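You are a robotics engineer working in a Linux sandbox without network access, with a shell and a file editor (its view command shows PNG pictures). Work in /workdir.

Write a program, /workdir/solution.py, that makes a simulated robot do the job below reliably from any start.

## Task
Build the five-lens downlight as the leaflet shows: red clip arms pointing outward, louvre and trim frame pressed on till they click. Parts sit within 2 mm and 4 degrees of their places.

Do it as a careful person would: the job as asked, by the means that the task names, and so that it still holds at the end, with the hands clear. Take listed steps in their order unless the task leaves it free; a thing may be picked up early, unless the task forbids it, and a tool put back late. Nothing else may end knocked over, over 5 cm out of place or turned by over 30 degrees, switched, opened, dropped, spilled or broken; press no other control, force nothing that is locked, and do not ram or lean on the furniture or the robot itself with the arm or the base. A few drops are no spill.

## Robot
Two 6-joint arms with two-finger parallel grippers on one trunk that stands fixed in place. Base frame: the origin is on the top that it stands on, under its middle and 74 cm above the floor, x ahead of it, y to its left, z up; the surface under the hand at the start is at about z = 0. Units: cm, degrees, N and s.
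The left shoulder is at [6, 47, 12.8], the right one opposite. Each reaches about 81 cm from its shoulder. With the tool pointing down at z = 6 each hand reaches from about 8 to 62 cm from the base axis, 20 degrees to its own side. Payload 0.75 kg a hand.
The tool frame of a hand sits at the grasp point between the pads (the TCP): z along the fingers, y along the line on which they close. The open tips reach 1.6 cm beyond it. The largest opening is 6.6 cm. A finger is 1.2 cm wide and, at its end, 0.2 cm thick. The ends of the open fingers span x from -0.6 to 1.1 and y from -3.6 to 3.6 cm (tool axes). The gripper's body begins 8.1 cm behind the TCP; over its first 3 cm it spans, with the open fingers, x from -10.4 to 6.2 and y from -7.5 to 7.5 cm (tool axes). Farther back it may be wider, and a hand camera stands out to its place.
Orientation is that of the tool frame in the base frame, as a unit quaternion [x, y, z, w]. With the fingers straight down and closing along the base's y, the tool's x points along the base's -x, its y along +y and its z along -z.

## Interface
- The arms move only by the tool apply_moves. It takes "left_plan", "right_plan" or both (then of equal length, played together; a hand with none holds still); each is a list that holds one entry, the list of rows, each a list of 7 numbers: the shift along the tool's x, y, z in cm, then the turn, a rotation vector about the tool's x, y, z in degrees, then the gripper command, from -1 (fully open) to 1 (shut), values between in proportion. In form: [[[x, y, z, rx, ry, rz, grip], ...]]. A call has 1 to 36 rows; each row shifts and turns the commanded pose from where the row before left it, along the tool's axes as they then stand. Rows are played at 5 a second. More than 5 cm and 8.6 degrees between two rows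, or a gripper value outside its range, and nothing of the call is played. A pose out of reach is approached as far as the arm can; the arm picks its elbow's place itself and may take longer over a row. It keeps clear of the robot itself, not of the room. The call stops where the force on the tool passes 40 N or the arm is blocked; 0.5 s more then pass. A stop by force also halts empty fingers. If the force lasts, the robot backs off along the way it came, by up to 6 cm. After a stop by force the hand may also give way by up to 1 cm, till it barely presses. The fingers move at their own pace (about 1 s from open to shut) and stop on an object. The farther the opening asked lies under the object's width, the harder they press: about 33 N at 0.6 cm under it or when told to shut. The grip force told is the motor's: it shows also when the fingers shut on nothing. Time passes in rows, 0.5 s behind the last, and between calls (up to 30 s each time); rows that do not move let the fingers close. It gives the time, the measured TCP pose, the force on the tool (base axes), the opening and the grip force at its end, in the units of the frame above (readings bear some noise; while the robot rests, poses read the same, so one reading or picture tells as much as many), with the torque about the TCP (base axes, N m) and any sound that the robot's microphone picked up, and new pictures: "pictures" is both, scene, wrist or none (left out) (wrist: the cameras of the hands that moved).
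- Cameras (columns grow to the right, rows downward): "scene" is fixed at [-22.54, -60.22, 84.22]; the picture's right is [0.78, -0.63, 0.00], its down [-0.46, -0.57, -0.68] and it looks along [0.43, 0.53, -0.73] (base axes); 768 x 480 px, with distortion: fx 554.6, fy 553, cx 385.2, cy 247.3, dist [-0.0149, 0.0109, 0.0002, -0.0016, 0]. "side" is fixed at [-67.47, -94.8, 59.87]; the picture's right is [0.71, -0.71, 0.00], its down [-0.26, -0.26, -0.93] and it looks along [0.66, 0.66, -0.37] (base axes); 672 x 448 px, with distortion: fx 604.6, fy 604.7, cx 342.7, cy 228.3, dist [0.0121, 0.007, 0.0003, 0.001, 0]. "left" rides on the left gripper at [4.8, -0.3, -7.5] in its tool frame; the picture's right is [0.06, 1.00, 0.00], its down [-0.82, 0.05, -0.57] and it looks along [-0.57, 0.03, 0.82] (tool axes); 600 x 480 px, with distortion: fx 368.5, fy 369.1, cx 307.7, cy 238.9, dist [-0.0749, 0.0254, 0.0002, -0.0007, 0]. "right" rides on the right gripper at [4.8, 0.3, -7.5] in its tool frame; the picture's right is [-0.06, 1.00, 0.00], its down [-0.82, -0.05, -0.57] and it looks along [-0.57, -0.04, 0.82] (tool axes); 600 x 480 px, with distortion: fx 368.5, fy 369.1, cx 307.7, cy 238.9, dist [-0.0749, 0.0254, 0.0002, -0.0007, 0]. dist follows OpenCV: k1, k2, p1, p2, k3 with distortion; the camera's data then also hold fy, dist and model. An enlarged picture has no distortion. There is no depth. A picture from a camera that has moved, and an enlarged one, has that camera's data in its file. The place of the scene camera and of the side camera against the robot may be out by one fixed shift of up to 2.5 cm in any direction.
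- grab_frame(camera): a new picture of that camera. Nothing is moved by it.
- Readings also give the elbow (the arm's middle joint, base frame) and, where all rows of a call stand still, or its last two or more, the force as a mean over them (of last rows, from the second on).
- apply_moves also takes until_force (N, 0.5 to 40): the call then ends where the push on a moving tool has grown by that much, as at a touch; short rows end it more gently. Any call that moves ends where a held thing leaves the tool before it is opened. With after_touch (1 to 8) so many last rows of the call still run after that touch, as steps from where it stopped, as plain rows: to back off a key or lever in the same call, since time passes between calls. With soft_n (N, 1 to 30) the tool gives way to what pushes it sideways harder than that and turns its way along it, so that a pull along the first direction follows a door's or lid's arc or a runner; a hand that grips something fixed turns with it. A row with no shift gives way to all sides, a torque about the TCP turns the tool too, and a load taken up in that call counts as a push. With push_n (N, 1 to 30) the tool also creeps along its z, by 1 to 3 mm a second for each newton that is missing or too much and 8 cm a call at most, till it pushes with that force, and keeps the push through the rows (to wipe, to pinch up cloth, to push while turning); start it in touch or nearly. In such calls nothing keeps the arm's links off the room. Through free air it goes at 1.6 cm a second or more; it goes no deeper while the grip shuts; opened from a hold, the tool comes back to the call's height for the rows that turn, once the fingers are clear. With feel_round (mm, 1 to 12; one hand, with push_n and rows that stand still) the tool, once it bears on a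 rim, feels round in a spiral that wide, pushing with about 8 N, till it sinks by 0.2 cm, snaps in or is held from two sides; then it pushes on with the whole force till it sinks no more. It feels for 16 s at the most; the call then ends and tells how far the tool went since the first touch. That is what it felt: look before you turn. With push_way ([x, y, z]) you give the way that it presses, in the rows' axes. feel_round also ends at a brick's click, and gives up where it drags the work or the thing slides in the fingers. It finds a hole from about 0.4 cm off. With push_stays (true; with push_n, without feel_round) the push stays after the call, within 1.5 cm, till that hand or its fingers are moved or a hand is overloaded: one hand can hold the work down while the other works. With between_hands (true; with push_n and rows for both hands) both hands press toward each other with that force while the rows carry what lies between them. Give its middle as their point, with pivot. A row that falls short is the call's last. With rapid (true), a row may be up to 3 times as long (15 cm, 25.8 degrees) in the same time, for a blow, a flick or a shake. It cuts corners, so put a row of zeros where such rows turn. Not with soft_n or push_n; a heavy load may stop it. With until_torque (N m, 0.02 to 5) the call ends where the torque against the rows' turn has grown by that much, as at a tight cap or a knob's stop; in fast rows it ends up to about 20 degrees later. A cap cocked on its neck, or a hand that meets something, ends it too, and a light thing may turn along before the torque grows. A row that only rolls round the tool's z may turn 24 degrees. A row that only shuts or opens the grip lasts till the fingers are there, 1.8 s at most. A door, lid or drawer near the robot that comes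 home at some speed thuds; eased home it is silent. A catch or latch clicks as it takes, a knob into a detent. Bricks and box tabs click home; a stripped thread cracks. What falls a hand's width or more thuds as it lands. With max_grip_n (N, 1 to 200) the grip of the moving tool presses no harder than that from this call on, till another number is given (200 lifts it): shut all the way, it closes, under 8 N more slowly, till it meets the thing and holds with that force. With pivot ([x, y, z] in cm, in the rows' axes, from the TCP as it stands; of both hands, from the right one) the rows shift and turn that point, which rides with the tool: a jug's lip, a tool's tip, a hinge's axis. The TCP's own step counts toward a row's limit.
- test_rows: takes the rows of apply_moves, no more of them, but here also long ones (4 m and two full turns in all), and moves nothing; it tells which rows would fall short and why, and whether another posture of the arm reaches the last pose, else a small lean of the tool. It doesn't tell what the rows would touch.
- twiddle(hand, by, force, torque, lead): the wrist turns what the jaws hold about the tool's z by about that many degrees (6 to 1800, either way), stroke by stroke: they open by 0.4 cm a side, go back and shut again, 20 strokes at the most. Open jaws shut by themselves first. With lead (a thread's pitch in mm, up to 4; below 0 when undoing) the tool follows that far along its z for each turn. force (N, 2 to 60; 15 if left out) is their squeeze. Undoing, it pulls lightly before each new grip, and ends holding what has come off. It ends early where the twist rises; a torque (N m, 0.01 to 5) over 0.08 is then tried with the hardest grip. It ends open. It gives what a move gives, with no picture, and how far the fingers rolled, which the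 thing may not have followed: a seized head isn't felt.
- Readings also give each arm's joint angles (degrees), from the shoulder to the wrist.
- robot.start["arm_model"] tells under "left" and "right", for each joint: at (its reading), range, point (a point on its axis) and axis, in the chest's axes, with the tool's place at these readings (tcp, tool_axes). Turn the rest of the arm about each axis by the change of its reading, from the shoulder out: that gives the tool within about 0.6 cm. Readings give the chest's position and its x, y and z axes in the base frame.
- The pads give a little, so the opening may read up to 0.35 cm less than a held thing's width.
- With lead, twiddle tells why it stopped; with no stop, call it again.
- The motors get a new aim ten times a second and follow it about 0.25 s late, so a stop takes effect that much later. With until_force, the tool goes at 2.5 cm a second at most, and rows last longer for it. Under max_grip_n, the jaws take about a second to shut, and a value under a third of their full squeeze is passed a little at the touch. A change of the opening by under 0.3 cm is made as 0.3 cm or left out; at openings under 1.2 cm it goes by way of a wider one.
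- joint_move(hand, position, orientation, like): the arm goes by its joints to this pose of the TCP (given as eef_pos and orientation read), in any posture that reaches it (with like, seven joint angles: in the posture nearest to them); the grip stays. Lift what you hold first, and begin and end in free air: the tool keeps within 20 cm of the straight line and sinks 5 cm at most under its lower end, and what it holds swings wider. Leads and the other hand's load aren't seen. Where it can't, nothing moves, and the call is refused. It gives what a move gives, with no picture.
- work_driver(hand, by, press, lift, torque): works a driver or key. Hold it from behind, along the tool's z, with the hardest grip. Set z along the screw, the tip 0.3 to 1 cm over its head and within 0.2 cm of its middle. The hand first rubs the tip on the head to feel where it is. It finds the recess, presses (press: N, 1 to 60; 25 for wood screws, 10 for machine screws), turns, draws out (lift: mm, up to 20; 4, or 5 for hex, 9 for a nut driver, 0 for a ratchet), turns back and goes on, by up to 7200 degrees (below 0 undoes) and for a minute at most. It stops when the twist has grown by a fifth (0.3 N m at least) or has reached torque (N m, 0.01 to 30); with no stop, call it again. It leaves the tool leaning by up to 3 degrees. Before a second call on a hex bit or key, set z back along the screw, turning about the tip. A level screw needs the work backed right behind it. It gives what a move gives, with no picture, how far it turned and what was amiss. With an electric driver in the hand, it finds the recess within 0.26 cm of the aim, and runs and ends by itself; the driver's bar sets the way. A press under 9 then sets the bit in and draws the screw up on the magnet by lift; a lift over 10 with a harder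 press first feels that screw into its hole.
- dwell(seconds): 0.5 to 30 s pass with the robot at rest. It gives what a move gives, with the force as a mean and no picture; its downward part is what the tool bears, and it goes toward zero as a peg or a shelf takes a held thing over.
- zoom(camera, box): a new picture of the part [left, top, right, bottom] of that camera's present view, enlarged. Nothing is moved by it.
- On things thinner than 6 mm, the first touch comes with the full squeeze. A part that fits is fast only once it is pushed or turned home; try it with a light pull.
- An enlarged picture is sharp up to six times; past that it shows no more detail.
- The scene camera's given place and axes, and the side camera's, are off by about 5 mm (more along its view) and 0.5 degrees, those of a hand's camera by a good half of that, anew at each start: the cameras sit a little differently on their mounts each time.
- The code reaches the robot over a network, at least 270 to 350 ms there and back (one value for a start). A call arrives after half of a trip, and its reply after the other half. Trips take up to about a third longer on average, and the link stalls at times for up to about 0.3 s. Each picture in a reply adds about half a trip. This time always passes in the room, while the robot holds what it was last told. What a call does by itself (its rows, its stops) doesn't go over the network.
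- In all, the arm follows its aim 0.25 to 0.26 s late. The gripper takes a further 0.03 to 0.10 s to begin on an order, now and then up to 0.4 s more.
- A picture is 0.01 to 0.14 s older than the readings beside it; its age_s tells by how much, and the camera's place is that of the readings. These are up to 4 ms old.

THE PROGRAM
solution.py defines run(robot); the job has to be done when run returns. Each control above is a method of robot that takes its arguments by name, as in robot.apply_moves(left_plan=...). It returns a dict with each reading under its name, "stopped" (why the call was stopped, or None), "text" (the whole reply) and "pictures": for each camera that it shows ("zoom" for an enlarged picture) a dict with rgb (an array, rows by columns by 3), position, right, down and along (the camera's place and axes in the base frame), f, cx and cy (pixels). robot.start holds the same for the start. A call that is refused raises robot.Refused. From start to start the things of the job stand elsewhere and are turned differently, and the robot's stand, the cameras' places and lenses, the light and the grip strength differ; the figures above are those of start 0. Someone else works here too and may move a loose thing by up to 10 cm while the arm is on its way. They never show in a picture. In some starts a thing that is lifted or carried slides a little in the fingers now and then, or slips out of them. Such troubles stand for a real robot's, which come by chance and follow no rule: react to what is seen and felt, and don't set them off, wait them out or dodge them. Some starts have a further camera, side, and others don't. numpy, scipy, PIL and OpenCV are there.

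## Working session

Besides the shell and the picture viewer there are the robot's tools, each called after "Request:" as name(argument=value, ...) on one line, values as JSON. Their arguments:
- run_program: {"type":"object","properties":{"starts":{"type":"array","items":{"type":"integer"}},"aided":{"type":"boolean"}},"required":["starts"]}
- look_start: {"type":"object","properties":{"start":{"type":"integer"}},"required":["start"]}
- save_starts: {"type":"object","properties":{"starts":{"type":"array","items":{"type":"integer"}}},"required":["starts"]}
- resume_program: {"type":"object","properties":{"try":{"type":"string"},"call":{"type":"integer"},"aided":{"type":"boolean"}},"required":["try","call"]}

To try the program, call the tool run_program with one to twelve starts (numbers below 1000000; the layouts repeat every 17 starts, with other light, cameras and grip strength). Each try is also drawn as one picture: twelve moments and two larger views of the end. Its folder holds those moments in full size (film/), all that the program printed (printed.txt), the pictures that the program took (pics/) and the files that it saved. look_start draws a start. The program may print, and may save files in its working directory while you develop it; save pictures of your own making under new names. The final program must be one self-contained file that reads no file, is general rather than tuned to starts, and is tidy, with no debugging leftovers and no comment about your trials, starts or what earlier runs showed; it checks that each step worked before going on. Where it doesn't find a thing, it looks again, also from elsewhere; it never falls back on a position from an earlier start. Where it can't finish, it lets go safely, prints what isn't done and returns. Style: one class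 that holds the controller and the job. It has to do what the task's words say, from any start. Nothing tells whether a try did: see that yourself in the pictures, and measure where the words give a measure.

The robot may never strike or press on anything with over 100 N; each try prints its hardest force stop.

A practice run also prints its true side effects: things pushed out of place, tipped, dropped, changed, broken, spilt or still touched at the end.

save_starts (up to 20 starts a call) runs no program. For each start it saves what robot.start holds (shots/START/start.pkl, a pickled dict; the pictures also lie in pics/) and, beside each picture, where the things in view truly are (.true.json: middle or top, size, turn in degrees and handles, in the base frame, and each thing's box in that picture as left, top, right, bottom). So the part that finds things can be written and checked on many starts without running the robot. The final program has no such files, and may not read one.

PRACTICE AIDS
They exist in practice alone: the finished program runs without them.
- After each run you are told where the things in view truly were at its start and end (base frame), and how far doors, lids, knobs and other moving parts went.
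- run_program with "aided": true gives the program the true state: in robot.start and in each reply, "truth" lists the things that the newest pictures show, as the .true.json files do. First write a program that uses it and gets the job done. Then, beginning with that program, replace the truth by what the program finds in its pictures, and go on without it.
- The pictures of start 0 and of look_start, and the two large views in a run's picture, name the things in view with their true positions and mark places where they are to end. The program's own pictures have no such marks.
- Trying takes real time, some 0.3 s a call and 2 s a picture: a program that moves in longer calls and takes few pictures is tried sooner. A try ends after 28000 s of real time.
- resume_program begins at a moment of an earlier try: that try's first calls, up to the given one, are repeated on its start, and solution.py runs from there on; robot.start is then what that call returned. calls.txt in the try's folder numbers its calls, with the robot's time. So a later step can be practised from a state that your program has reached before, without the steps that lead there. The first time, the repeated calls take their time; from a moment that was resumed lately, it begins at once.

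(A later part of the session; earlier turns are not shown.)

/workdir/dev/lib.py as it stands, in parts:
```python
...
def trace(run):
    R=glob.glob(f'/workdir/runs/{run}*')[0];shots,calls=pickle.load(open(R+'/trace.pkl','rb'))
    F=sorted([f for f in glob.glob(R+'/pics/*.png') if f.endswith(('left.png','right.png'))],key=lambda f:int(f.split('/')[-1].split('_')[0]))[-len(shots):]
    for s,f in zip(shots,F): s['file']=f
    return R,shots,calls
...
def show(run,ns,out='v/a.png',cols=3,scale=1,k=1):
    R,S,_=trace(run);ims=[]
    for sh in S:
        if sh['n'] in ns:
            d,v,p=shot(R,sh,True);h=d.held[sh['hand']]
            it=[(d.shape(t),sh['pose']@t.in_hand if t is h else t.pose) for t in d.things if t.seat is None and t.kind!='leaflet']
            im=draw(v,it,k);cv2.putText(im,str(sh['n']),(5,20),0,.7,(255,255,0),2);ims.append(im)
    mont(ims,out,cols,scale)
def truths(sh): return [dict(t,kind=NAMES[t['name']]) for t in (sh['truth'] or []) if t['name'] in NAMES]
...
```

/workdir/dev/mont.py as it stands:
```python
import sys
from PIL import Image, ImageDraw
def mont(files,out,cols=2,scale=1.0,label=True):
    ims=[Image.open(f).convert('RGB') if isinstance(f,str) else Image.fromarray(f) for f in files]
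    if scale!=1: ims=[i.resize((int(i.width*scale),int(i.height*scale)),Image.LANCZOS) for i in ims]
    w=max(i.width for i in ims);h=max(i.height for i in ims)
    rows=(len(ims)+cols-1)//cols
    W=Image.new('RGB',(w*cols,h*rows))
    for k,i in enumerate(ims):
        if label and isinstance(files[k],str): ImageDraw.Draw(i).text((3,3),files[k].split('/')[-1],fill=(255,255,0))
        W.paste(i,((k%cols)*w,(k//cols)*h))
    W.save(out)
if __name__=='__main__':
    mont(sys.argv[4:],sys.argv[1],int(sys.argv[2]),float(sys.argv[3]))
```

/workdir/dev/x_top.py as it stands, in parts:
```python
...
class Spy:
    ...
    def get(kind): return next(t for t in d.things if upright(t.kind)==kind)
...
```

View /workdir/runs/039_start99/film.png

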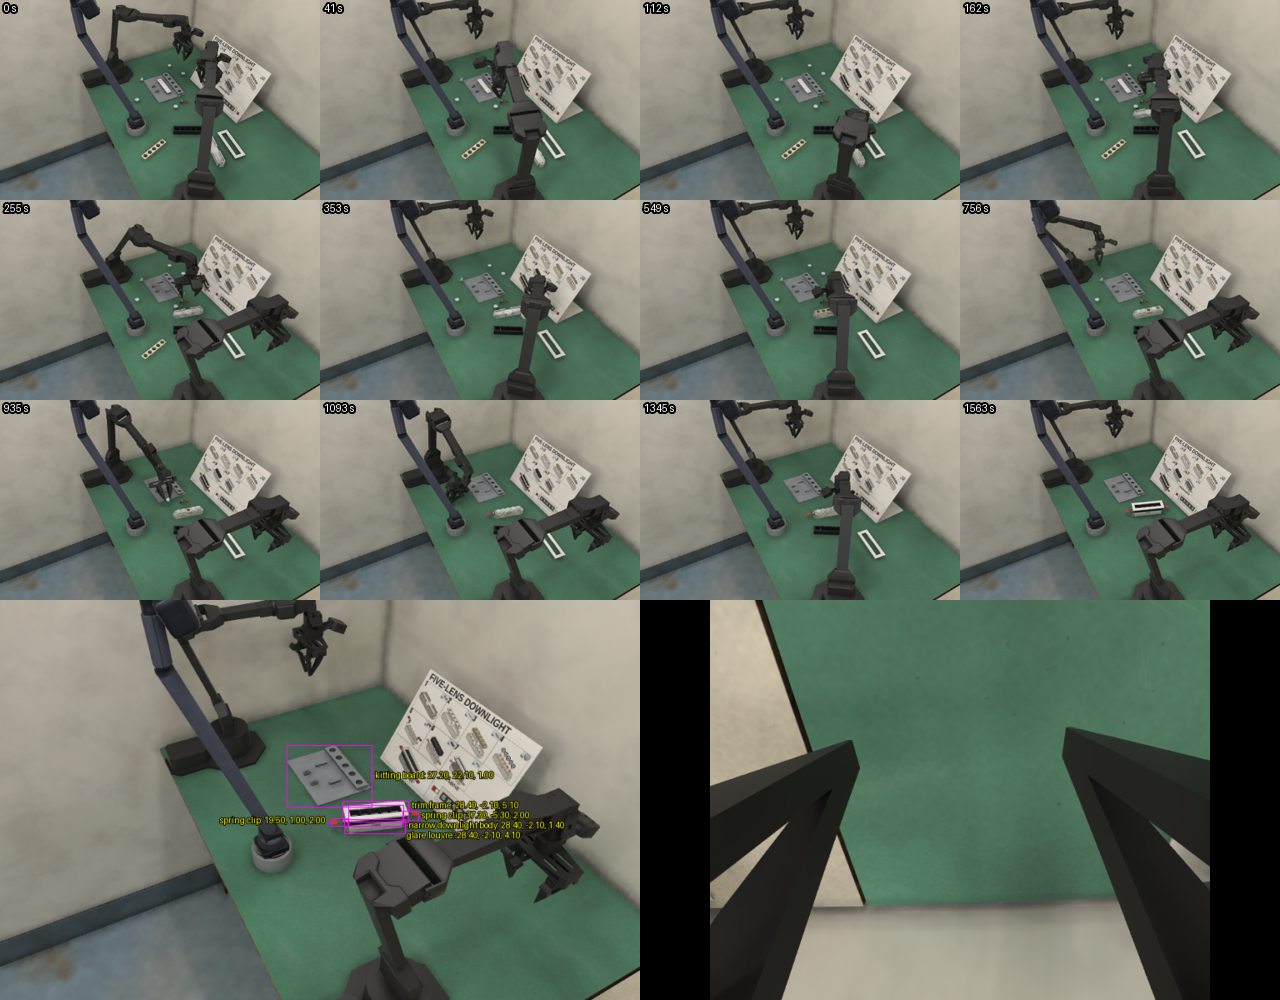

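View /workdir/runs/039_start96/film.png

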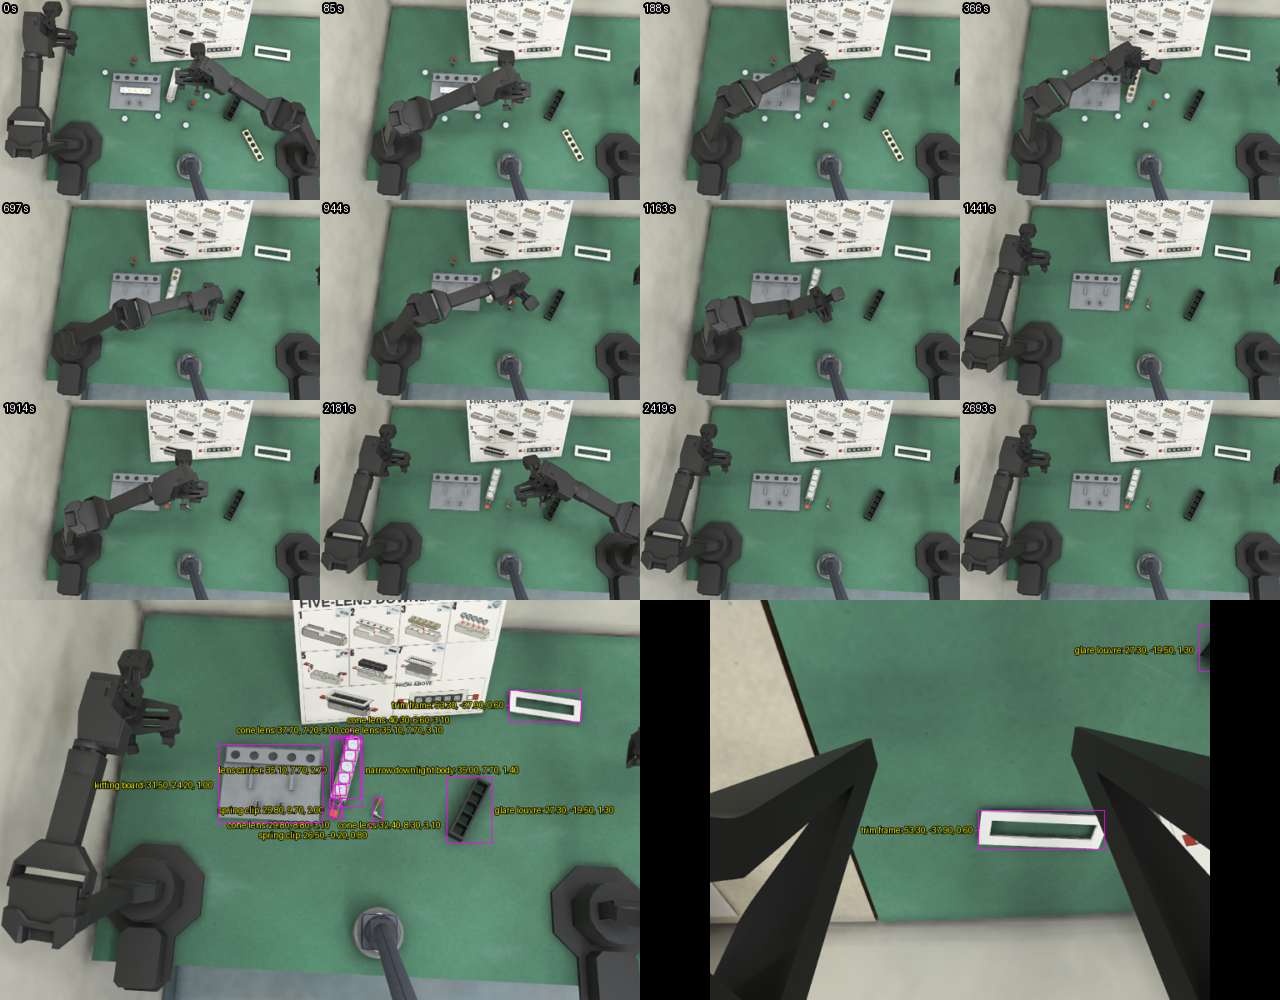

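```bash
cd /workdir; cat > /tmp/q.py <<'E'
exec(open('dev/lib.py').read())
R,S,C=trace('039_start99')
for sh in S[::-1]:
    L=[t for t in truths(sh) if t['kind']=='lens']
    if len(L)==5: print(sh['n'],[t['centre'] for t in L]);break
R,S,C=trace('039_start96')
last=None
for sh in S:
    if 330<sh['n']<730:
        L=[(t['centre'],t.get('turn_deg',t.get('yaw')),t.get('size')) for t in truths(sh) if t['kind']=='clip']
        if L!=last: print(sh['n'],L)
        last=L
print(truths(S[100])[0])
E
python3 /tmp/q.py; sed -n 150,322p runs/039_start96/log.txt
```

```text
882 [[23.4, -0.4, 3.1], [25.9, -1.3, 3.1], [33.5, -3.9, 3.1], [28.5, -2.1, 3.1], [31.0, -3.0, 3.1]]
332 [([26.2, -0.8, 0.3], -28.0, [4.0, 1.7, 2.7]), ([45.8, 26.2, 0.3], -13.0, [4.0, 1.7, 2.7])]
416 [([26.1, -0.7, 0.3], -28.0, [4.0, 1.7, 2.7]), ([45.8, 26.2, 0.3], -13.0, [4.0, 1.7, 2.7])]
543 [([25.8, -0.7, 0.3], -25.0, [4.0, 1.7, 2.7]), ([45.8, 26.2, 0.3], -13.0, [4.0, 1.7, 2.7])]
586 [([25.8, -0.7, 0.3], -25.0, [4.0, 1.7, 2.7]), ([45.8, 26.5, 5.3], -12.0, [4.0, 1.7, 2.7])]
589 [([25.8, -0.7, 0.3], -25.0, [4.0, 1.7, 2.7]), ([25.0, 2.0, 6.4], 76.0, [4.0, 1.7, 2.7])]
605 [([26.2, -0.5, 0.8], -42.0, [4.0, 1.7, 2.7]), ([25.5, 0.9, 0.6], 81.0, [4.0, 1.7, 2.7])]
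613 [([26.2, -0.5, 0.8], -42.0, [4.0, 1.7, 2.7]), ([25.6, 0.9, 0.5], 83.0, [4.0, 1.7, 2.7])]
630 [([26.4, 0.1, 0.8], -25.0, [4.0, 1.7, 2.7]), ([25.3, 1.3, 0.4], 114.0, [4.0, 1.7, 2.7])]
656 [([26.5, -0.2, 0.8], -27.0, [4.0, 1.7, 2.7]), ([25.6, 1.2, 4.6], 114.0, [4.0, 1.7, 2.7])]
659 [([26.5, -0.2, 0.8], -27.0, [4.0, 1.7, 2.7]), ([35.2, 1.1, 6.2], 164.0, [4.0, 1.7, 2.7])]
673 [([26.5, -0.2, 0.8], -27.0, [4.0, 1.7, 2.7]), ([35.8, 0.4, 0.3], 166.0, [4.0, 1.7, 2.7])]
691 [([26.5, -0.2, 0.8], -27.0, [4.0, 1.7, 2.7]), ([35.9, 0.6, 5.0], 168.0, [4.0, 1.7, 2.7])]
694 [([26.5, -0.2, 0.8], -27.0, [4.0, 1.7, 2.7]), ([29.2, 4.4, 7.6], 168.0, [4.0, 1.7, 2.7])]
696 [([26.5, -0.2, 0.8], -27.0, [4.0, 1.7, 2.7]), ([25.2, 6.6, 5.0], 168.0, [4.0, 1.7, 2.7])]
698 [([26.5, -0.2, 0.8], -27.0, [4.0, 1.7, 2.7]), ([26.7, 12.7, 5.3], 168.0, [4.0, 1.7, 2.7])]
703 [([26.5, -0.2, 0.8], -27.0, [4.0, 1.7, 2.7]), ([25.9, 9.5, 3.7], 168.0, [4.0, 1.7, 2.7])]
712 [([26.5, -0.2, 0.8], -27.0, [4.0, 1.7, 2.7]), ([25.8, 9.7, 2.2], 168.0, [4.0, 1.7, 2.7])]
718 [([26.5, -0.2, 0.8], -27.0, [4.0, 1.7, 2.7]), ([25.8, 9.7, 2.0], 168.0, [4.0, 1.7, 2.7])]
{'name': 'narrow downlight body', 'centre': [35.1, 7.6, 1.4], 'size': [16.2, 3.4, 2.8], 'yaw': 168.0, 'tilt': 0, 'foot_top_z': [0.0, 2.8], 'kind': 'body'}
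342 612s inspect 0.7
342 612s judge lens 0.68 1.0 [ 0.    0.01 -0.04 -0.12 -0.    0.  ]
342 612s    wedged 0.26
342 612s == add lens
342 612s fetch lens left 1.7 [19.05 27.92  0.08]
349 626s grasp [  0.09   0.     0.8    0.   -10.     0.  ]
352 634s   track lens 0.93 [-0.03 -0.01 -0.04 -0.    0.   -0.01]
356 640s   track lens 0.75 [-0.03  0.01 -0.07  0.01  0.12 -0.  ]
364 651s     refit 0.56 [-0.04 -0.01  0.01 -0.    0.01 -0.  ]
364 651s   hold 0.31 0.56 [-0.04 -0.01  0.01 -0.    0.01 -0.  ]
364 651s in hand [  0.56   0.01   0.45   0.   -11.37  -0.  ] 2.23
367 663s     refit 0.66 [-0.01  0.    0.    0.    0.02  0.  ]
367 663s   hold 0.65 0.65 [-0.  0.  0. -0. -0.  0.]
377 683s fetch lens left -0.3 [24.91 -5.97  0.01]
381 688s grasp [0.   0.   0.79 0.   0.   0.  ]
387 701s   track lens 0.84 [-0.01  0.01 -0.08 -0.01 -0.02  2.  ]
394 710s   track lens 0.75 [-0.02 -0.01 -0.05 -0.03  0.09 -2.  ]
402 721s     refit 0.68 [-0.03 -0.01  0.02 -0.    0.01  0.  ]
402 721s   hold 0.39 0.68 [-0.03 -0.01  0.02 -0.    0.01  0.  ]
402 721s in hand [-0.28  0.01  0.29  0.    1.11 -0.  ] 2.23
405 734s     refit 0.63 [-0.01  0.01  0.01 -0.02  0.04 -0.  ]
405 734s   hold 0.61 0.61 [-0.  0.  0. -0. -0. -0.]
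413 750s fetch lens left -0.9 [28.1   0.05  1.17]
416 754s   track lens 0.54 [ 0.31 -0.31 -1.03  0.02  0.04 -1.99]
417 754s grasp [0.   0.   0.79 0.   0.   0.  ]
420 766s   track lens 0.42 [-0.07 -0.02 -0.12  0.04  0.04 -0.  ]
420 766s SETBACK the lens is not where it was
421 768s == add lens
421 768s fetch lens left 1.9 [30.86 -7.56 -0.06]
424 773s   track lens 0.87 [ 0.   -0.01 -0.04  0.    0.04 -2.  ]
425 773s grasp [-0.09  0.    0.8   0.   10.    0.  ]
431 788s   track lens 0.85 [-0.01 -0.    0.01  0.02 -0.   -1.99]
437 796s   track lens 0.72 [-0.07 -0.01 -0.03 -0.02 -0.02  1.99]
444 806s     refit 0.58 [-0.03 -0.    0.02 -0.   -0.01  0.  ]
444 806s   hold 0.34 0.58 [-0.03 -0.    0.02 -0.   -0.01  0.  ]
444 806s in hand [ 0.1   0.    0.44  0.    9.87 -0.  ] 2.2
447 812s     refit 0.49 [ 0.    0.   -0.   -0.02  0.   -0.  ]
447 812s   hold 0.49 0.49 [ 0.  0. -0. -0.  0. -0.]
447 812s   track body 0.78 [ 0.2   0.13 -0.05 -0.47 -1.14  0.59]
449 815s     refit 0.51 [ 0.   -0.02 -0.    0.01  0.   -0.  ]
449 815s   hold 0.52 0.52 [ 0.  0. -0. -0.  0.  0.]
449 815s   track body 0.75 [-0.04  0.02  0.02  0.59  0.57 -0.06]
451 819s     refit 0.58 [-0.    0.01 -0.   -0.01 -0.02  0.  ]
451 819s   hold 0.59 0.59 [-0.    0.   -0.   -0.01 -0.    0.  ]
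451 819s   track body 0.81 [ 0.    0.02  0.03  0.32  0.07 -0.05]
451 819s two sides [ 0.    0.02  0.03  0.32  0.07 -0.05]
463 835s     refit 0.39 [-0.3  -0.02  0.25 -0.   -0.01 -0.  ]
463 835s   hold 0.37 0.37 [ 0. -0. -0. -0.  0. -0.]
463 835s entry [ 0.11 -0.06 -1.4  -0.13 -0.17  0.11]
469 843s     refit 0.45 [ 0.01  0.   -0.01 -0.01 -0.01 -0.  ]
469 843s   hold 0.43 0.43 [ 0.  0. -0. -0.  0. -0.]
469 843s lowered [-0.02  0.05  0.89  0.52  0.58 -0.03]
470 845s SETBACK the lens did not go in
471 847s == add lens
471 847s in hand [ 0.09 -0.    0.45  0.01  9.86 -0.  ] 2.2
474 850s     refit 0.48 [ 0.    0.   -0.   -0.01  0.01  0.  ]
474 850s   hold 0.49 0.49 [ 0.  0. -0. -0.  0. -0.]
474 850s   track body 0.76 [-0.06 -0.05 -0.07 -1.06  0.37 -0.12]
476 853s     refit 0.51 [ 0.   -0.01 -0.   -0.    0.   -0.  ]
476 853s   hold 0.52 0.52 [-0. -0. -0. -0. -0.  0.]
476 853s   track body 0.77 [ 0.08  0.04  0.07  0.96 -0.48  0.15]
478 857s     refit 0.54 [-0.   -0.    0.   -0.01 -0.01  0.  ]
478 857s   hold 0.54 0.54 [-0.  0. -0. -0. -0.  0.]
478 857s   track body 0.81 [-0.03  0.02  0.    0.27  0.12 -0.12]
478 857s two sides [-0.03  0.02  0.    0.27  0.12 -0.12]
489 872s     refit 0.41 [ 0.    0.01 -0.   -0.   -0.02  0.  ]
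489 872s   hold 0.4 0.4 [-0.  0. -0. -0. -0.  0.]
489 872s entry [ 0.03 -0.07 -1.38  0.3   0.31 -0.06]
493 877s     refit 0.43 [-0.3  -0.01  0.25  0.   -0.   -0.  ]
493 877s   hold 0.41 0.41 [ 0.  0. -0. -0.  0.  0.]
493 877s lowered [-0.1   0.05  0.85 -0.13 -0.24 -0.06]
499 888s inspect 0.65
499 888s judge lens 0.7 1.0 [ 0.01  0.01 -0.07  0.11  0.    0.  ]
499 888s    wedged 0.27
499 888s == add lens
505 900s fetch lens left 13.1 [27.95 -0.65  0.44]
508 910s   track lens 0.38 [-0.05 -0.1  -0.3  -0.    0.   -2.  ]
508 910s SETBACK the lens is not where it was
509 917s == add lens
514 928s fetch lens left 1.3 [28.97  0.21 -0.02]
519 945s   track lens 0.53 [-0.47  0.58 -0.04 -0.    0.    2.  ]
520 945s grasp [0.   0.   0.79 0.   0.   0.  ]
522 950s   track lens 0.44 [-0.01 -0.02  0.04  0.    0.01 -2.01]
522 950s SETBACK the lens is not where it was
523 953s == add lens
526 958s fetch lens left -0.3 [28.22  0.62  0.1 ]
531 973s grasp [0.   0.   0.79 0.   0.   0.  ]
533 979s   track lens 0.61 [-0.    0.01 -0.09  0.04 -0.06 -0.  ]
535 982s   track lens 0.54 [-0.02  0.02 -0.02  0.05 -0.07  2.  ]
543 993s     refit 0.41 [-0.31 -0.01  0.16 -0.   -0.01 -0.  ]
543 993s   hold 0.07 0.41 [-0.31 -0.01  0.16 -0.   -0.01 -0.  ]
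543 993s in hand [ 0.03  0.01  0.44  0.   -0.08  0.  ] 2.2
546 1003s     refit 0.38 [-0.08  0.05  0.04 -0.   -0.    0.  ]
546 1003s   hold 0.28 0.28 [ 0. -0. -0.  0.  0.  0.]
546 1003s   track body 0.75 [ 0.02  0.17  0.11  0.74 -0.05  0.03]
548 1006s     refit 0.37 [-0.08 -0.03  0.04  0.   -0.01  0.  ]
548 1006s   hold 0.31 0.31 [ 0. -0. -0.  0.  0. -0.]
548 1006s   track body 0.73 [ 0.03  0.    0.04 -0.29 -0.01  0.08]
550 1009s     refit 0.32 [-0.07 -0.01  0.04  0.   -0.01  0.  ]
550 1009s   hold 0.3 0.3 [ 0.  0. -0. -0.  0.  0.]
550 1009s   track body 0.73 [ 0.04  0.04 -0.04  0.52 -0.09 -0.31]
550 1009s two sides [ 0.04  0.04 -0.04  0.52 -0.09 -0.31]
557 1019s     refit 0.43 [-0.08 -0.03  0.05  0.   -0.   -0.  ]
557 1019s   hold 0.3 0.3 [-0.  0. -0. -0. -0.  0.]
557 1019s entry [-0.03  0.01 -1.36  0.1   0.03 -0.02]
564 1028s     refit 0.43 [-0.08 -0.03  0.05  0.   -0.01 -0.  ]
564 1028s   hold 0.3 0.43 [-0.08 -0.03  0.05  0.   -0.01 -0.  ]
564 1028s lowered [-0.09 -0.07  0.7   0.22  0.32 -0.2 ]
570 1039s inspect 0.69
570 1039s judge lens 0.78 1.0 [-0.01  0.01 -0.03 -0.08  0.02 -0.  ]
570 1039s    wedged 0.33
570 1039s judge lens 0.79 1.0 [-0.01 -0.01 -0.03  0.08  0.    0.  ]
570 1039s    wedged 0.38
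570 1039s judge lens 0.79 1.0 [ 0.03  0.02 -0.02 -0.09  0.02 -0.  ]
570 1039s    wedged 0.34
570 1039s judge lens 0.75 1.0 [ 0.03  0.01 -0.05  0.08  0.03 -0.  ]
570 1039s    wedged 0.31
570 1039s judge lens 0.79 1.0 [ 0.02  0.01 -0.04  0.07  0.04  0.  ]
570 1039s    wedged 0.32
570 1039s == add clip
570 1039s fetch clip left 43.2 [45.53 26.57  1.29]
573 1047s   track clip 0.73 [-0.41 -0.45  0.11 -0.9   1.54  2.55]
574 1047s grasp [  0.31   0.    -0.41   0.   -25.     0.  ]
576 1052s   track clip 0.77 [ 0.05  0.01  0.03 -0.24  1.28 -0.29]
578 1055s   track clip 0.75 [ 0.02 -0.01 -0.02 -0.25 -0.84  0.07]
586 1067s     refit 0.67 [-0.03 -0.01  0.08  0.32  2.7   0.19]
586 1067s   hold 0.59 0.67 [-0.03 -0.01  0.08  0.32  2.7   0.19]
586 1067s in hand [  0.41   0.    -0.73  -0.36 -26.47  -0.12] 1.48
589 1074s     refit 0.66 [-0.02 -0.    0.09  0.39  1.7   0.28]
589 1074s   hold 0.67 0.67 [ 0.    0.    0.   -0.   -0.    0.02]
602 1095s fetch clip left 1.7 [25.44  0.15  2.83]
606 1099s grasp [ 0.12  0.   -0.45  0.    0.    0.  ]
611 1110s   track clip 0.74 [ 0.15 -0.03 -0.06  0.88 -6.41 -0.  ]
613 1112s   track clip 0.65 [ 0.14 -0.04 -0.08 -0.91  3.03  2.36]
626 1135s SETBACK the fingers missed the clip
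627 1136s == add clip
627 1136s fetch clip left inf [26.22  1.41  1.04]
630 1141s SETBACK the clip is out of reach
630 1141s == add clip
630 1141s fetch clip left 30.3 [25.8   0.41  1.61]
634 1151s grasp [ 0.12  0.   -0.45  0.    0.    0.  ]
638 1161s   track clip 0.79 [ 0.04 -0.    0.02  0.74 -0.72  0.15]
645 1170s   track clip 0.72 [ 0.    0.02  0.    1.38  0.9  -0.04]
656 1185s     refit 0.69 [-0.48 -0.01 -0.19 -0.01  3.13  0.24]
656 1185s   hold 0.21 0.69 [-0.48 -0.01 -0.19 -0.01  3.13  0.24]
656 1185s in hand [ 0.46  0.    0.23  0.01 -3.59 -0.24] 1.48
659 1191s   hold 0.72 0.72 [ 0.    0.   -0.   -0.    0.01  0.01]
670 1209s fetch clip left 1.6 [37.06 -0.04  1.53]
674 1212s grasp [ 0.12  0.   -0.45  0.    0.    0.  ]
678 1220s   track clip 0.84 [ 0.07 -0.04  0.45 -0.49  2.1  -0.04]
682 1226s   track clip 0.78 [ 0.   -0.03 -0.03 -1.61  0.25 -0.06]
691 1238s     refit 0.7 [-0.08 -0.   -0.03  0.33 -0.34  0.67]
691 1238s   hold 0.4 0.7 [-0.08 -0.   -0.03  0.33 -0.34  0.67]
691 1238s in hand [ 0.12  0.   -0.55 -0.33  0.5  -0.67] 1.48
694 1243s     refit 0.69 [-0.03  0.    0.15 -0.28  3.75 -0.09]
694 1243s   hold 0.68 0.68 [ 0.  0.  0. -0. -0.  0.]
694 1243s   track body 0.72 [0.02 0.11 0.05 0.4  1.31 0.09]
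696 1247s     refit 0.69 [ 0.01 -0.01  0.02 -0.24 -0.06  0.14]
696 1247s   hold 0.69 0.69 [ 0.    0.   -0.    0.    0.    0.01]
696 1247s   track body 0.71 [ 0.03 -0.08  0.02 -0.71 -0.98 -0.38]
698 1251s     refit 0.65 [-0.02 -0.    0.05 -0.49  1.56 -0.05]
698 1251s   hold 0.63 0.63 [-0.  0.  0. -0. -0.  0.]
698 1251s   track body 0.77 [-0.01  0.03  0.03  1.02 -0.08  0.43]
698 1251s two sides [-0.01  0.03  0.03  1.02 -0.08  0.43]
703 1259s     refit 0.68 [-0.04 -0.01  0.18 -0.87  4.26 -0.09]
703 1259s   hold 0.59 0.59 [ 0. -0.  0.  0.  0.  0.]
703 1259s entry [-0.    0.05 -1.64 -0.05  0.18 -0.05]
712 1271s     refit 0.69 [-0.04 -0.    0.29  0.02  6.54 -0.07]
712 1271s   hold 0.58 0.58 [ 0.   -0.    0.    0.    0.   -0.01]
712 1271s lowered [ 0.14 -0.16  0.13 -0.62 -0.34 -0.06]
718 1283s inspect 0.69
718 1283s judge clip 0.66 1.0 [ 0.08 -0.05 -0.03 -0.62  2.83  0.58]
718 1283s == add clip
```

```bash
cd /workdir; cat dev/src/d_search.py
```

```text
# ---------------------------------------------------------- searching the table

CELL = 0.3
UNSEEN = 0.55
TABLE_X, TABLE_Y = np.meshgrid(np.arange(-24, 68, CELL), np.arange(-66, 62, CELL), indexing="ij")


def colour_classes(view):
    """How much each pixel looks like each colour, with the green mat as white balance."""
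    red, green, blue = np.moveaxis(view.rgb, -1, 0)
    mat = (green > 1.25 * red) & (green > 1.08 * blue) & (green > 40)
    balance = PALETTE[GREEN] / np.median(view.rgb[mat], 0) if mat.mean() > 0.01 else 1.0
    red, green, blue = np.moveaxis(view.rgb * np.float32(balance), -1, 0)
    light = (red + green + blue) / 3
    greenness = (green - np.maximum(red, blue)) / (light + 10)
    warmth = ((red + green) / 2 - blue) / (light + 10)
    redness = (red - green) / (light + 10)

    def ramp(value, start, end):
        return np.clip((value - start) / (end - start), 0, 1)

    classes = np.zeros((len(PALETTE),) + light.shape, np.float32)
    classes[GREEN] = ramp(greenness, 0.06, 0.13) * ramp(light, 15, 30)
    plain = 1 - classes[GREEN]
    classes[WHITE] = plain * ramp(light, 125, 185) * ramp(warmth, 0.26, 0.16)
    classes[BLACK] = plain * ramp(light, 90, 55)
    classes[BEIGE] = ramp(warmth, 0.08, 0.16) * ramp(light, 95, 135) * ramp(redness, 0.4, 0.25)
    classes[YELLOW] = ramp(warmth, 0.14, 0.4) * ramp(light, 100, 140) * ramp(redness, 0.6, 0.4)
    classes[RED] = ramp(redness, 0.25, 0.55) * ramp((green - blue) / (light + 10), 0.5, 0.35)
    classes[GREY] = plain * ramp(light, 50, 75) * ramp(light, 200, 170) * ramp(np.abs(warmth), 0.18, 0.1)
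    return classes


def classes_of(view):
    if view.classes is None:
        view.classes, view.maps = colour_classes(view), {}
        view.classes[:, view.free == 0] = UNSEEN
    return view.classes


def table_map(view, height):
    """The view's colour classes laid out on the table's grid, for things of that height.
    Cells that the view does not show hold a middling value."""
    classes, level = classes_of(view), round(height / 0.6)
    if level not in view.maps:
        grid = np.stack([TABLE_X, TABLE_Y, np.full(TABLE_X.shape, level * 0.6)], -1)
        rows, columns = pixel_index(view, project(view, grid))
        view.maps[level] = np.ascontiguousarray(classes[:, rows, columns])
    return view.maps[level]


def template(shape):
    """Points on a shape's top by colour, and a ring of points on the ground round it."""
    size = (shape.high - shape.low)[:2]
    spacing = np.sqrt(size.prod() / 500)
    axes = [np.arange(low + spacing / 2, high, spacing) for low, high in zip(shape.low[:2], shape.high)]
    eye = np.array([0, 0, 500.0])
    rays = np.stack(np.meshgrid(*axes, [0.0]), -1).reshape(-1, 3) - eye
    reach, face = cast(shape, np.eye(4), eye, rays)
    hit = np.isfinite(reach)
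    spots, colours = eye + rays[hit] * reach[hit, None], shape.colours[face[hit]]
    if BLACK in colours:  # little else shows of what lies under the louvre
        colours[colours == WHITE] = SHADE
    else:
        colours[colours == GLASS] = WHITE
    groups = {colour: spots[colours == colour] for colour in set(colours) - {STEEL, SHADE, GLASS}}
    groups = {colour: points[np.linspace(0, len(points) - 1, 37).astype(int)]
              for colour, points in groups.items() if len(points) > 8}
    circle = cone(1, 1, 0, 0)[:20, None, :2] * (0.45 + 0.01 * size.max())
    rim = cv2.convexHull(np.float32(shape.corners[:, :2] + circle).reshape(-1, 2))[:, 0]
    rim = np.vstack([rim, rim[:1]])
    run = np.r_[0, np.cumsum(norm(np.diff(rim, axis=0), axis=1))]
    marks = np.linspace(0, run[-1], 36, endpoint=False)
    ring = np.c_[np.interp(marks, run, rim[:, 0]), np.interp(marks, run, rim[:, 1]), 0 * marks]
    return groups, ring, np.bincount(colours, minlength=len(PALETTE))[list(groups)].argmax()


def spot(view, shape, headings, count, kit=None, height=0.0):
    """The places (score, pose) where a shape's top and the ground round it match the view
    best.  The ground is the green mat, or the grey kitting board at the pose kit."""
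    groups, ring, largest = template(shape)
    groups = {colour: points + [0, 0, height] for colour, points in groups.items()}
    main = list(groups)[largest]
    on_kit = 0.0
    if kit is not None:
        local = carry(inv(kit), np.stack([TABLE_X, TABLE_Y, 0 * TABLE_X], -1))
        on_kit = (np.abs(local) < shape_of("kit").high + 3).all(-1)
    levels = [table_map(view, z) for z in (0, height + shape.high[2])]
    ground = np.max([np.maximum(level[GREEN], level[GREY] * on_kit) for level in levels], 0)
    ground = ground.astype(np.float32)
    width = int((shape.high - shape.low)[:2].min() / CELL)
    present = table_map(view, groups[main][:, 2].min())[main]
    likely = cv2.blur(np.float32((present > 0.4) & (present != np.float32(UNSEEN))), (width, width)) > 0.15
    likely &= cv2.blur(np.float32(ground > UNSEEN + 0.1), (2 * width + 6,) * 2) > 0.2
    stride = 1 + (width > 30) * 2
    likely[np.arange(likely.shape[0]) % stride > 0] = False
    likely[:, np.arange(likely.shape[1]) % stride > 0] = False
    cells = np.flatnonzero(likely)

    def mean_over(points, heading, layers):
        steps = np.round(carry(turn(Z, heading), points)[:, :2] / CELL).astype(int) @ [ground.shape[1], 1]
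        return np.mean([layer.take(cells + step, mode="clip") for step, layer in zip(steps, layers)], 0)

    scores = np.zeros((len(headings), len(cells)))
    for row, heading in zip(scores, headings):
        inside = [mean_over(points, heading, [table_map(view, z)[colour] for z in points[:, 2]])
                  for colour, points in groups.items()]
        row[:] = (inside[largest] + np.mean(inside, 0)) / 2 * mean_over(ring, heading, [ground] * len(ring))
    x, y, best, found = TABLE_X.flat[cells], TABLE_Y.flat[cells], scores.max(0), []
    while len(found) < count and best.max(initial=0) > 0.1:
        i = best.argmax()
        found.append((best[i], standing(x[i], y[i], headings[scores[:, i].argmax()], height)))
        best[np.hypot(x - x[i], y - y[i]) < max(2.0, 0.6 * shape.high[0])] = 0
    return found


def grounded(view, pose, height):
    """The pose slid along the line of sight to a height, and levelled."""
    eye = view.camera[:3, 3]
    x, y, _ = eye + (pose[:3, 3] - eye) * (eye[2] - height) / (eye[2] - pose[2, 3])
    return standing(x, y, heading_of(pose), height)


def colour_match(view, shape, pose):
    """How well the least matching colour on a shape's top shows in the view."""
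    matches = []
    for colour, points in template(shape)[0].items():
        spots = carry(pose, points)
        rows, columns = pixel_index(view, project(view, spots[shows(view, spots)]))
        if len(rows) > 6:
            matches.append(classes_of(view)[colour, rows, columns].mean())
    return min(matches, default=0.0)


def find_long(view, shape, kit, others, height, facing):
    """Good fits of a long thing anywhere in the view.  Facing lists the directions along which
    its x axis may roughly lie."""
    fits = []
    for score, pose in spot(view, shape, np.arange(0, 180, 6), 2, kit, height):
        if score > 0.3:
            cut = not shows(view, carry(pose, shape.corners * 1.15)).all()
            headings = [180 * (way @ pose[:3, X] < 0) for way in facing]
            guesses = variants(view, pose, headings, (-0.05, 0, 0.05), (-PITCH, 0, PITCH) if cut else (0,))
            fits.append(locate(view, shape, guesses, 9, others))
    return [found for found in fits if found.support > 0.6 and found.share > 0.45
            and abs(found.pose[2, 3] - height) < 4 and tilt_of(found.pose) < 12
            and colour_match(view, shape, found.pose) > 0.25]


# Small parts are first spotted by a mark: its shape, and where it is on the part.
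MARKS = {"lens": (make_shape([(cone(1.1, 1.1, 1.5, 1.6), WHITE)]), (0, 0, 1.4)),
         "clip": (make_shape([(cone(0.65, 0.65, 0.5, 0.6), RED)]), (2.7, 0, 0.6))}
# How they may lie: the usual way first.
ATTITUDES = {"lens": [np.eye(4), turn(Y, 56)],
             "clip": [turn(Y, 31), turn(Y, 10), turn(X, 90), turn(X, -90)]}
# A lens that misses its seat may wedge askew in the hole or stay on top of the carrier.
ASTRAY = [turn(Z, np.arange(0, 360, 30)) @ shift(x, 0, z) @ turn(Y, tilt) @ shift(z=-0.8)
          for x, z, tilt in ((-0.3, 1.4, 40), (-0.44, 1.48, 53))] + [[shift(x, 0, 0.96)] for x in (-1.1, 1.1)]


def mark_of(kind, pose):
    return carry(pose, np.array([MARKS[kind][1]]))[0, :2]


def find_small(view, kind, x, y, kit):
    """The best fit of a lens or a clip whose mark is near x, y, on the table or on the kitting
    board at the pose kit."""
    on_kit = kit is not None and np.all(np.abs(inv(kit) @ [x, y, 0, 1])[:2] < shape_of("kit").high[:2])
    best, under = None, [] if kit is None else [(shape_of("kit"), kit)]
    for attitude in ATTITUDES[kind]:
        lying = resting(kind, attitude)
        lying[:2, 3] -= mark_of(kind, lying)
        headings = np.arange(0, 360, 20 if tilt_of(attitude) else 360)
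        found = locate(view, shape_of(kind), shift(x, y, 0.6 * on_kit) @ turn(Z, headings) @ lying, 9, under,
                       reaches=(5, 4, 3, 2, 2), spread=(0.7, 3))
        if best is None or found.support > best.support + 0.1:
            best = found
        if best.support > 0.85:
            break
    return best


def find_held(view, part, shape, hand, others):
    """The best fit of a part that may have slid or swung in the fingers of a hand at that pose."""
    before, step = hand @ part.in_hand, between(part.in_hand, squared(part.kind, part.in_hand))
    holds = [moved(part.in_hand, step * share) for share in ((0, 0.5, 1) if norm(step) > 6 else (0,))]
    if part.kind == "lens":  # its outline tells too little about its tilt and distance
        sight = (before @ shift(z=1.4) - view.camera)[:3, 3]
        options = dict(spread=(0.4, 0.3), firm=0.01 * sight / norm(sight))
        across = np.cross(sight, hand[:3, Y]) / norm(sight)
        guesses = [shift(*across * x) @ hand @ hold for hold in holds for x in (-0.6, 0, 0.6)]
    else:
        options = dict(spread=(0.4, 3.0))
        guesses = [hand @ turn(Y, pitch) @ shift(x, 0, z) @ hold for hold in holds
                   for pitch, x, z in product((-20, -10, -4, 0, 4, 10, 20), (-1, 0, 1), (-0.5, 0, 0.4))]
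    found = fit(view, shape, before, others, **options)
    if found.support > 0.72 and norm(between(before, found.pose)[:3]) < 0.15:
        return found
    return max(found, locate(view, shape, guesses, 15, others, keep=5, **options), key=lambda f: f.support)
```

```bash
cd /workdir; cat > /tmp/q.py <<'E'
exec(open('dev/lib.py').read())
R,S,C=trace('039_start96')
last=None
for sh in S:
    if sh['n']<730:
        L=[tuple(t['pose'][:3,3].round(0)) for t in sh['things'] if t['kind']=='clip']
        if L!=last: print(sh['n'],sh['hand'],[tuple(map(float,l)) for l in L])
        last=L
show('039_start96',[367,380,405,416,508,589],cols=3)
E
python3 /tmp/q.py
```

```text
4 left []
17 right [(28.0, -2.0, 1.0)]
20 right [(27.0, -2.0, 1.0)]
25 left [(27.0, -1.0, 1.0), (48.0, 25.0, 1.0)]
28 left [(27.0, -1.0, 1.0), (45.0, 27.0, 2.0)]
31 left [(27.0, -1.0, 1.0), (45.0, 27.0, 1.0)]
34 left [(26.0, -0.0, 1.0)]
40 left [(25.0, -0.0, 2.0)]
45 right [(25.0, -0.0, 2.0), (45.0, 26.0, 1.0)]
56 left [(25.0, -1.0, 1.0), (45.0, 26.0, 1.0)]
387 left [(45.0, 26.0, 1.0)]
508 left [(45.0, 26.0, 1.0), (25.0, -0.0, 1.0)]
514 right [(45.0, 26.0, 1.0)]
519 left [(45.0, 26.0, 1.0), (26.0, -0.0, 1.0)]
522 left [(45.0, 26.0, 1.0)]
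530 left [(45.0, 26.0, 1.0), (25.0, -0.0, 1.0)]
533 left [(46.0, 27.0, 1.0)]
576 left [(45.0, 26.0, 2.0)]
605 left [(25.0, 0.0, 3.0)]
611 left [(25.0, -1.0, 2.0), (26.0, 1.0, 1.0)]
613 left [(26.0, -0.0, 2.0), (26.0, 1.0, 1.0)]
630 left [(26.0, 1.0, 1.0)]
633 left [(25.0, 1.0, 1.0), (26.0, 0.0, 2.0)]
638 left [(26.0, 2.0, 1.0), (26.0, 0.0, 2.0)]
673 left [(26.0, 2.0, 1.0), (37.0, -0.0, 2.0)]
678 left [(26.0, 2.0, 1.0), (37.0, -0.0, 1.0)]
682 left [(26.0, 2.0, 1.0), (37.0, -0.0, 2.0)]
718 left [(26.0, 2.0, 1.0), (28.0, 9.0, 3.0)]
721 left [(26.0, 2.0, 1.0), (27.0, 9.0, 3.0)]
727 left [(26.0, 1.0, 1.0), (27.0, 9.0, 3.0)]
```

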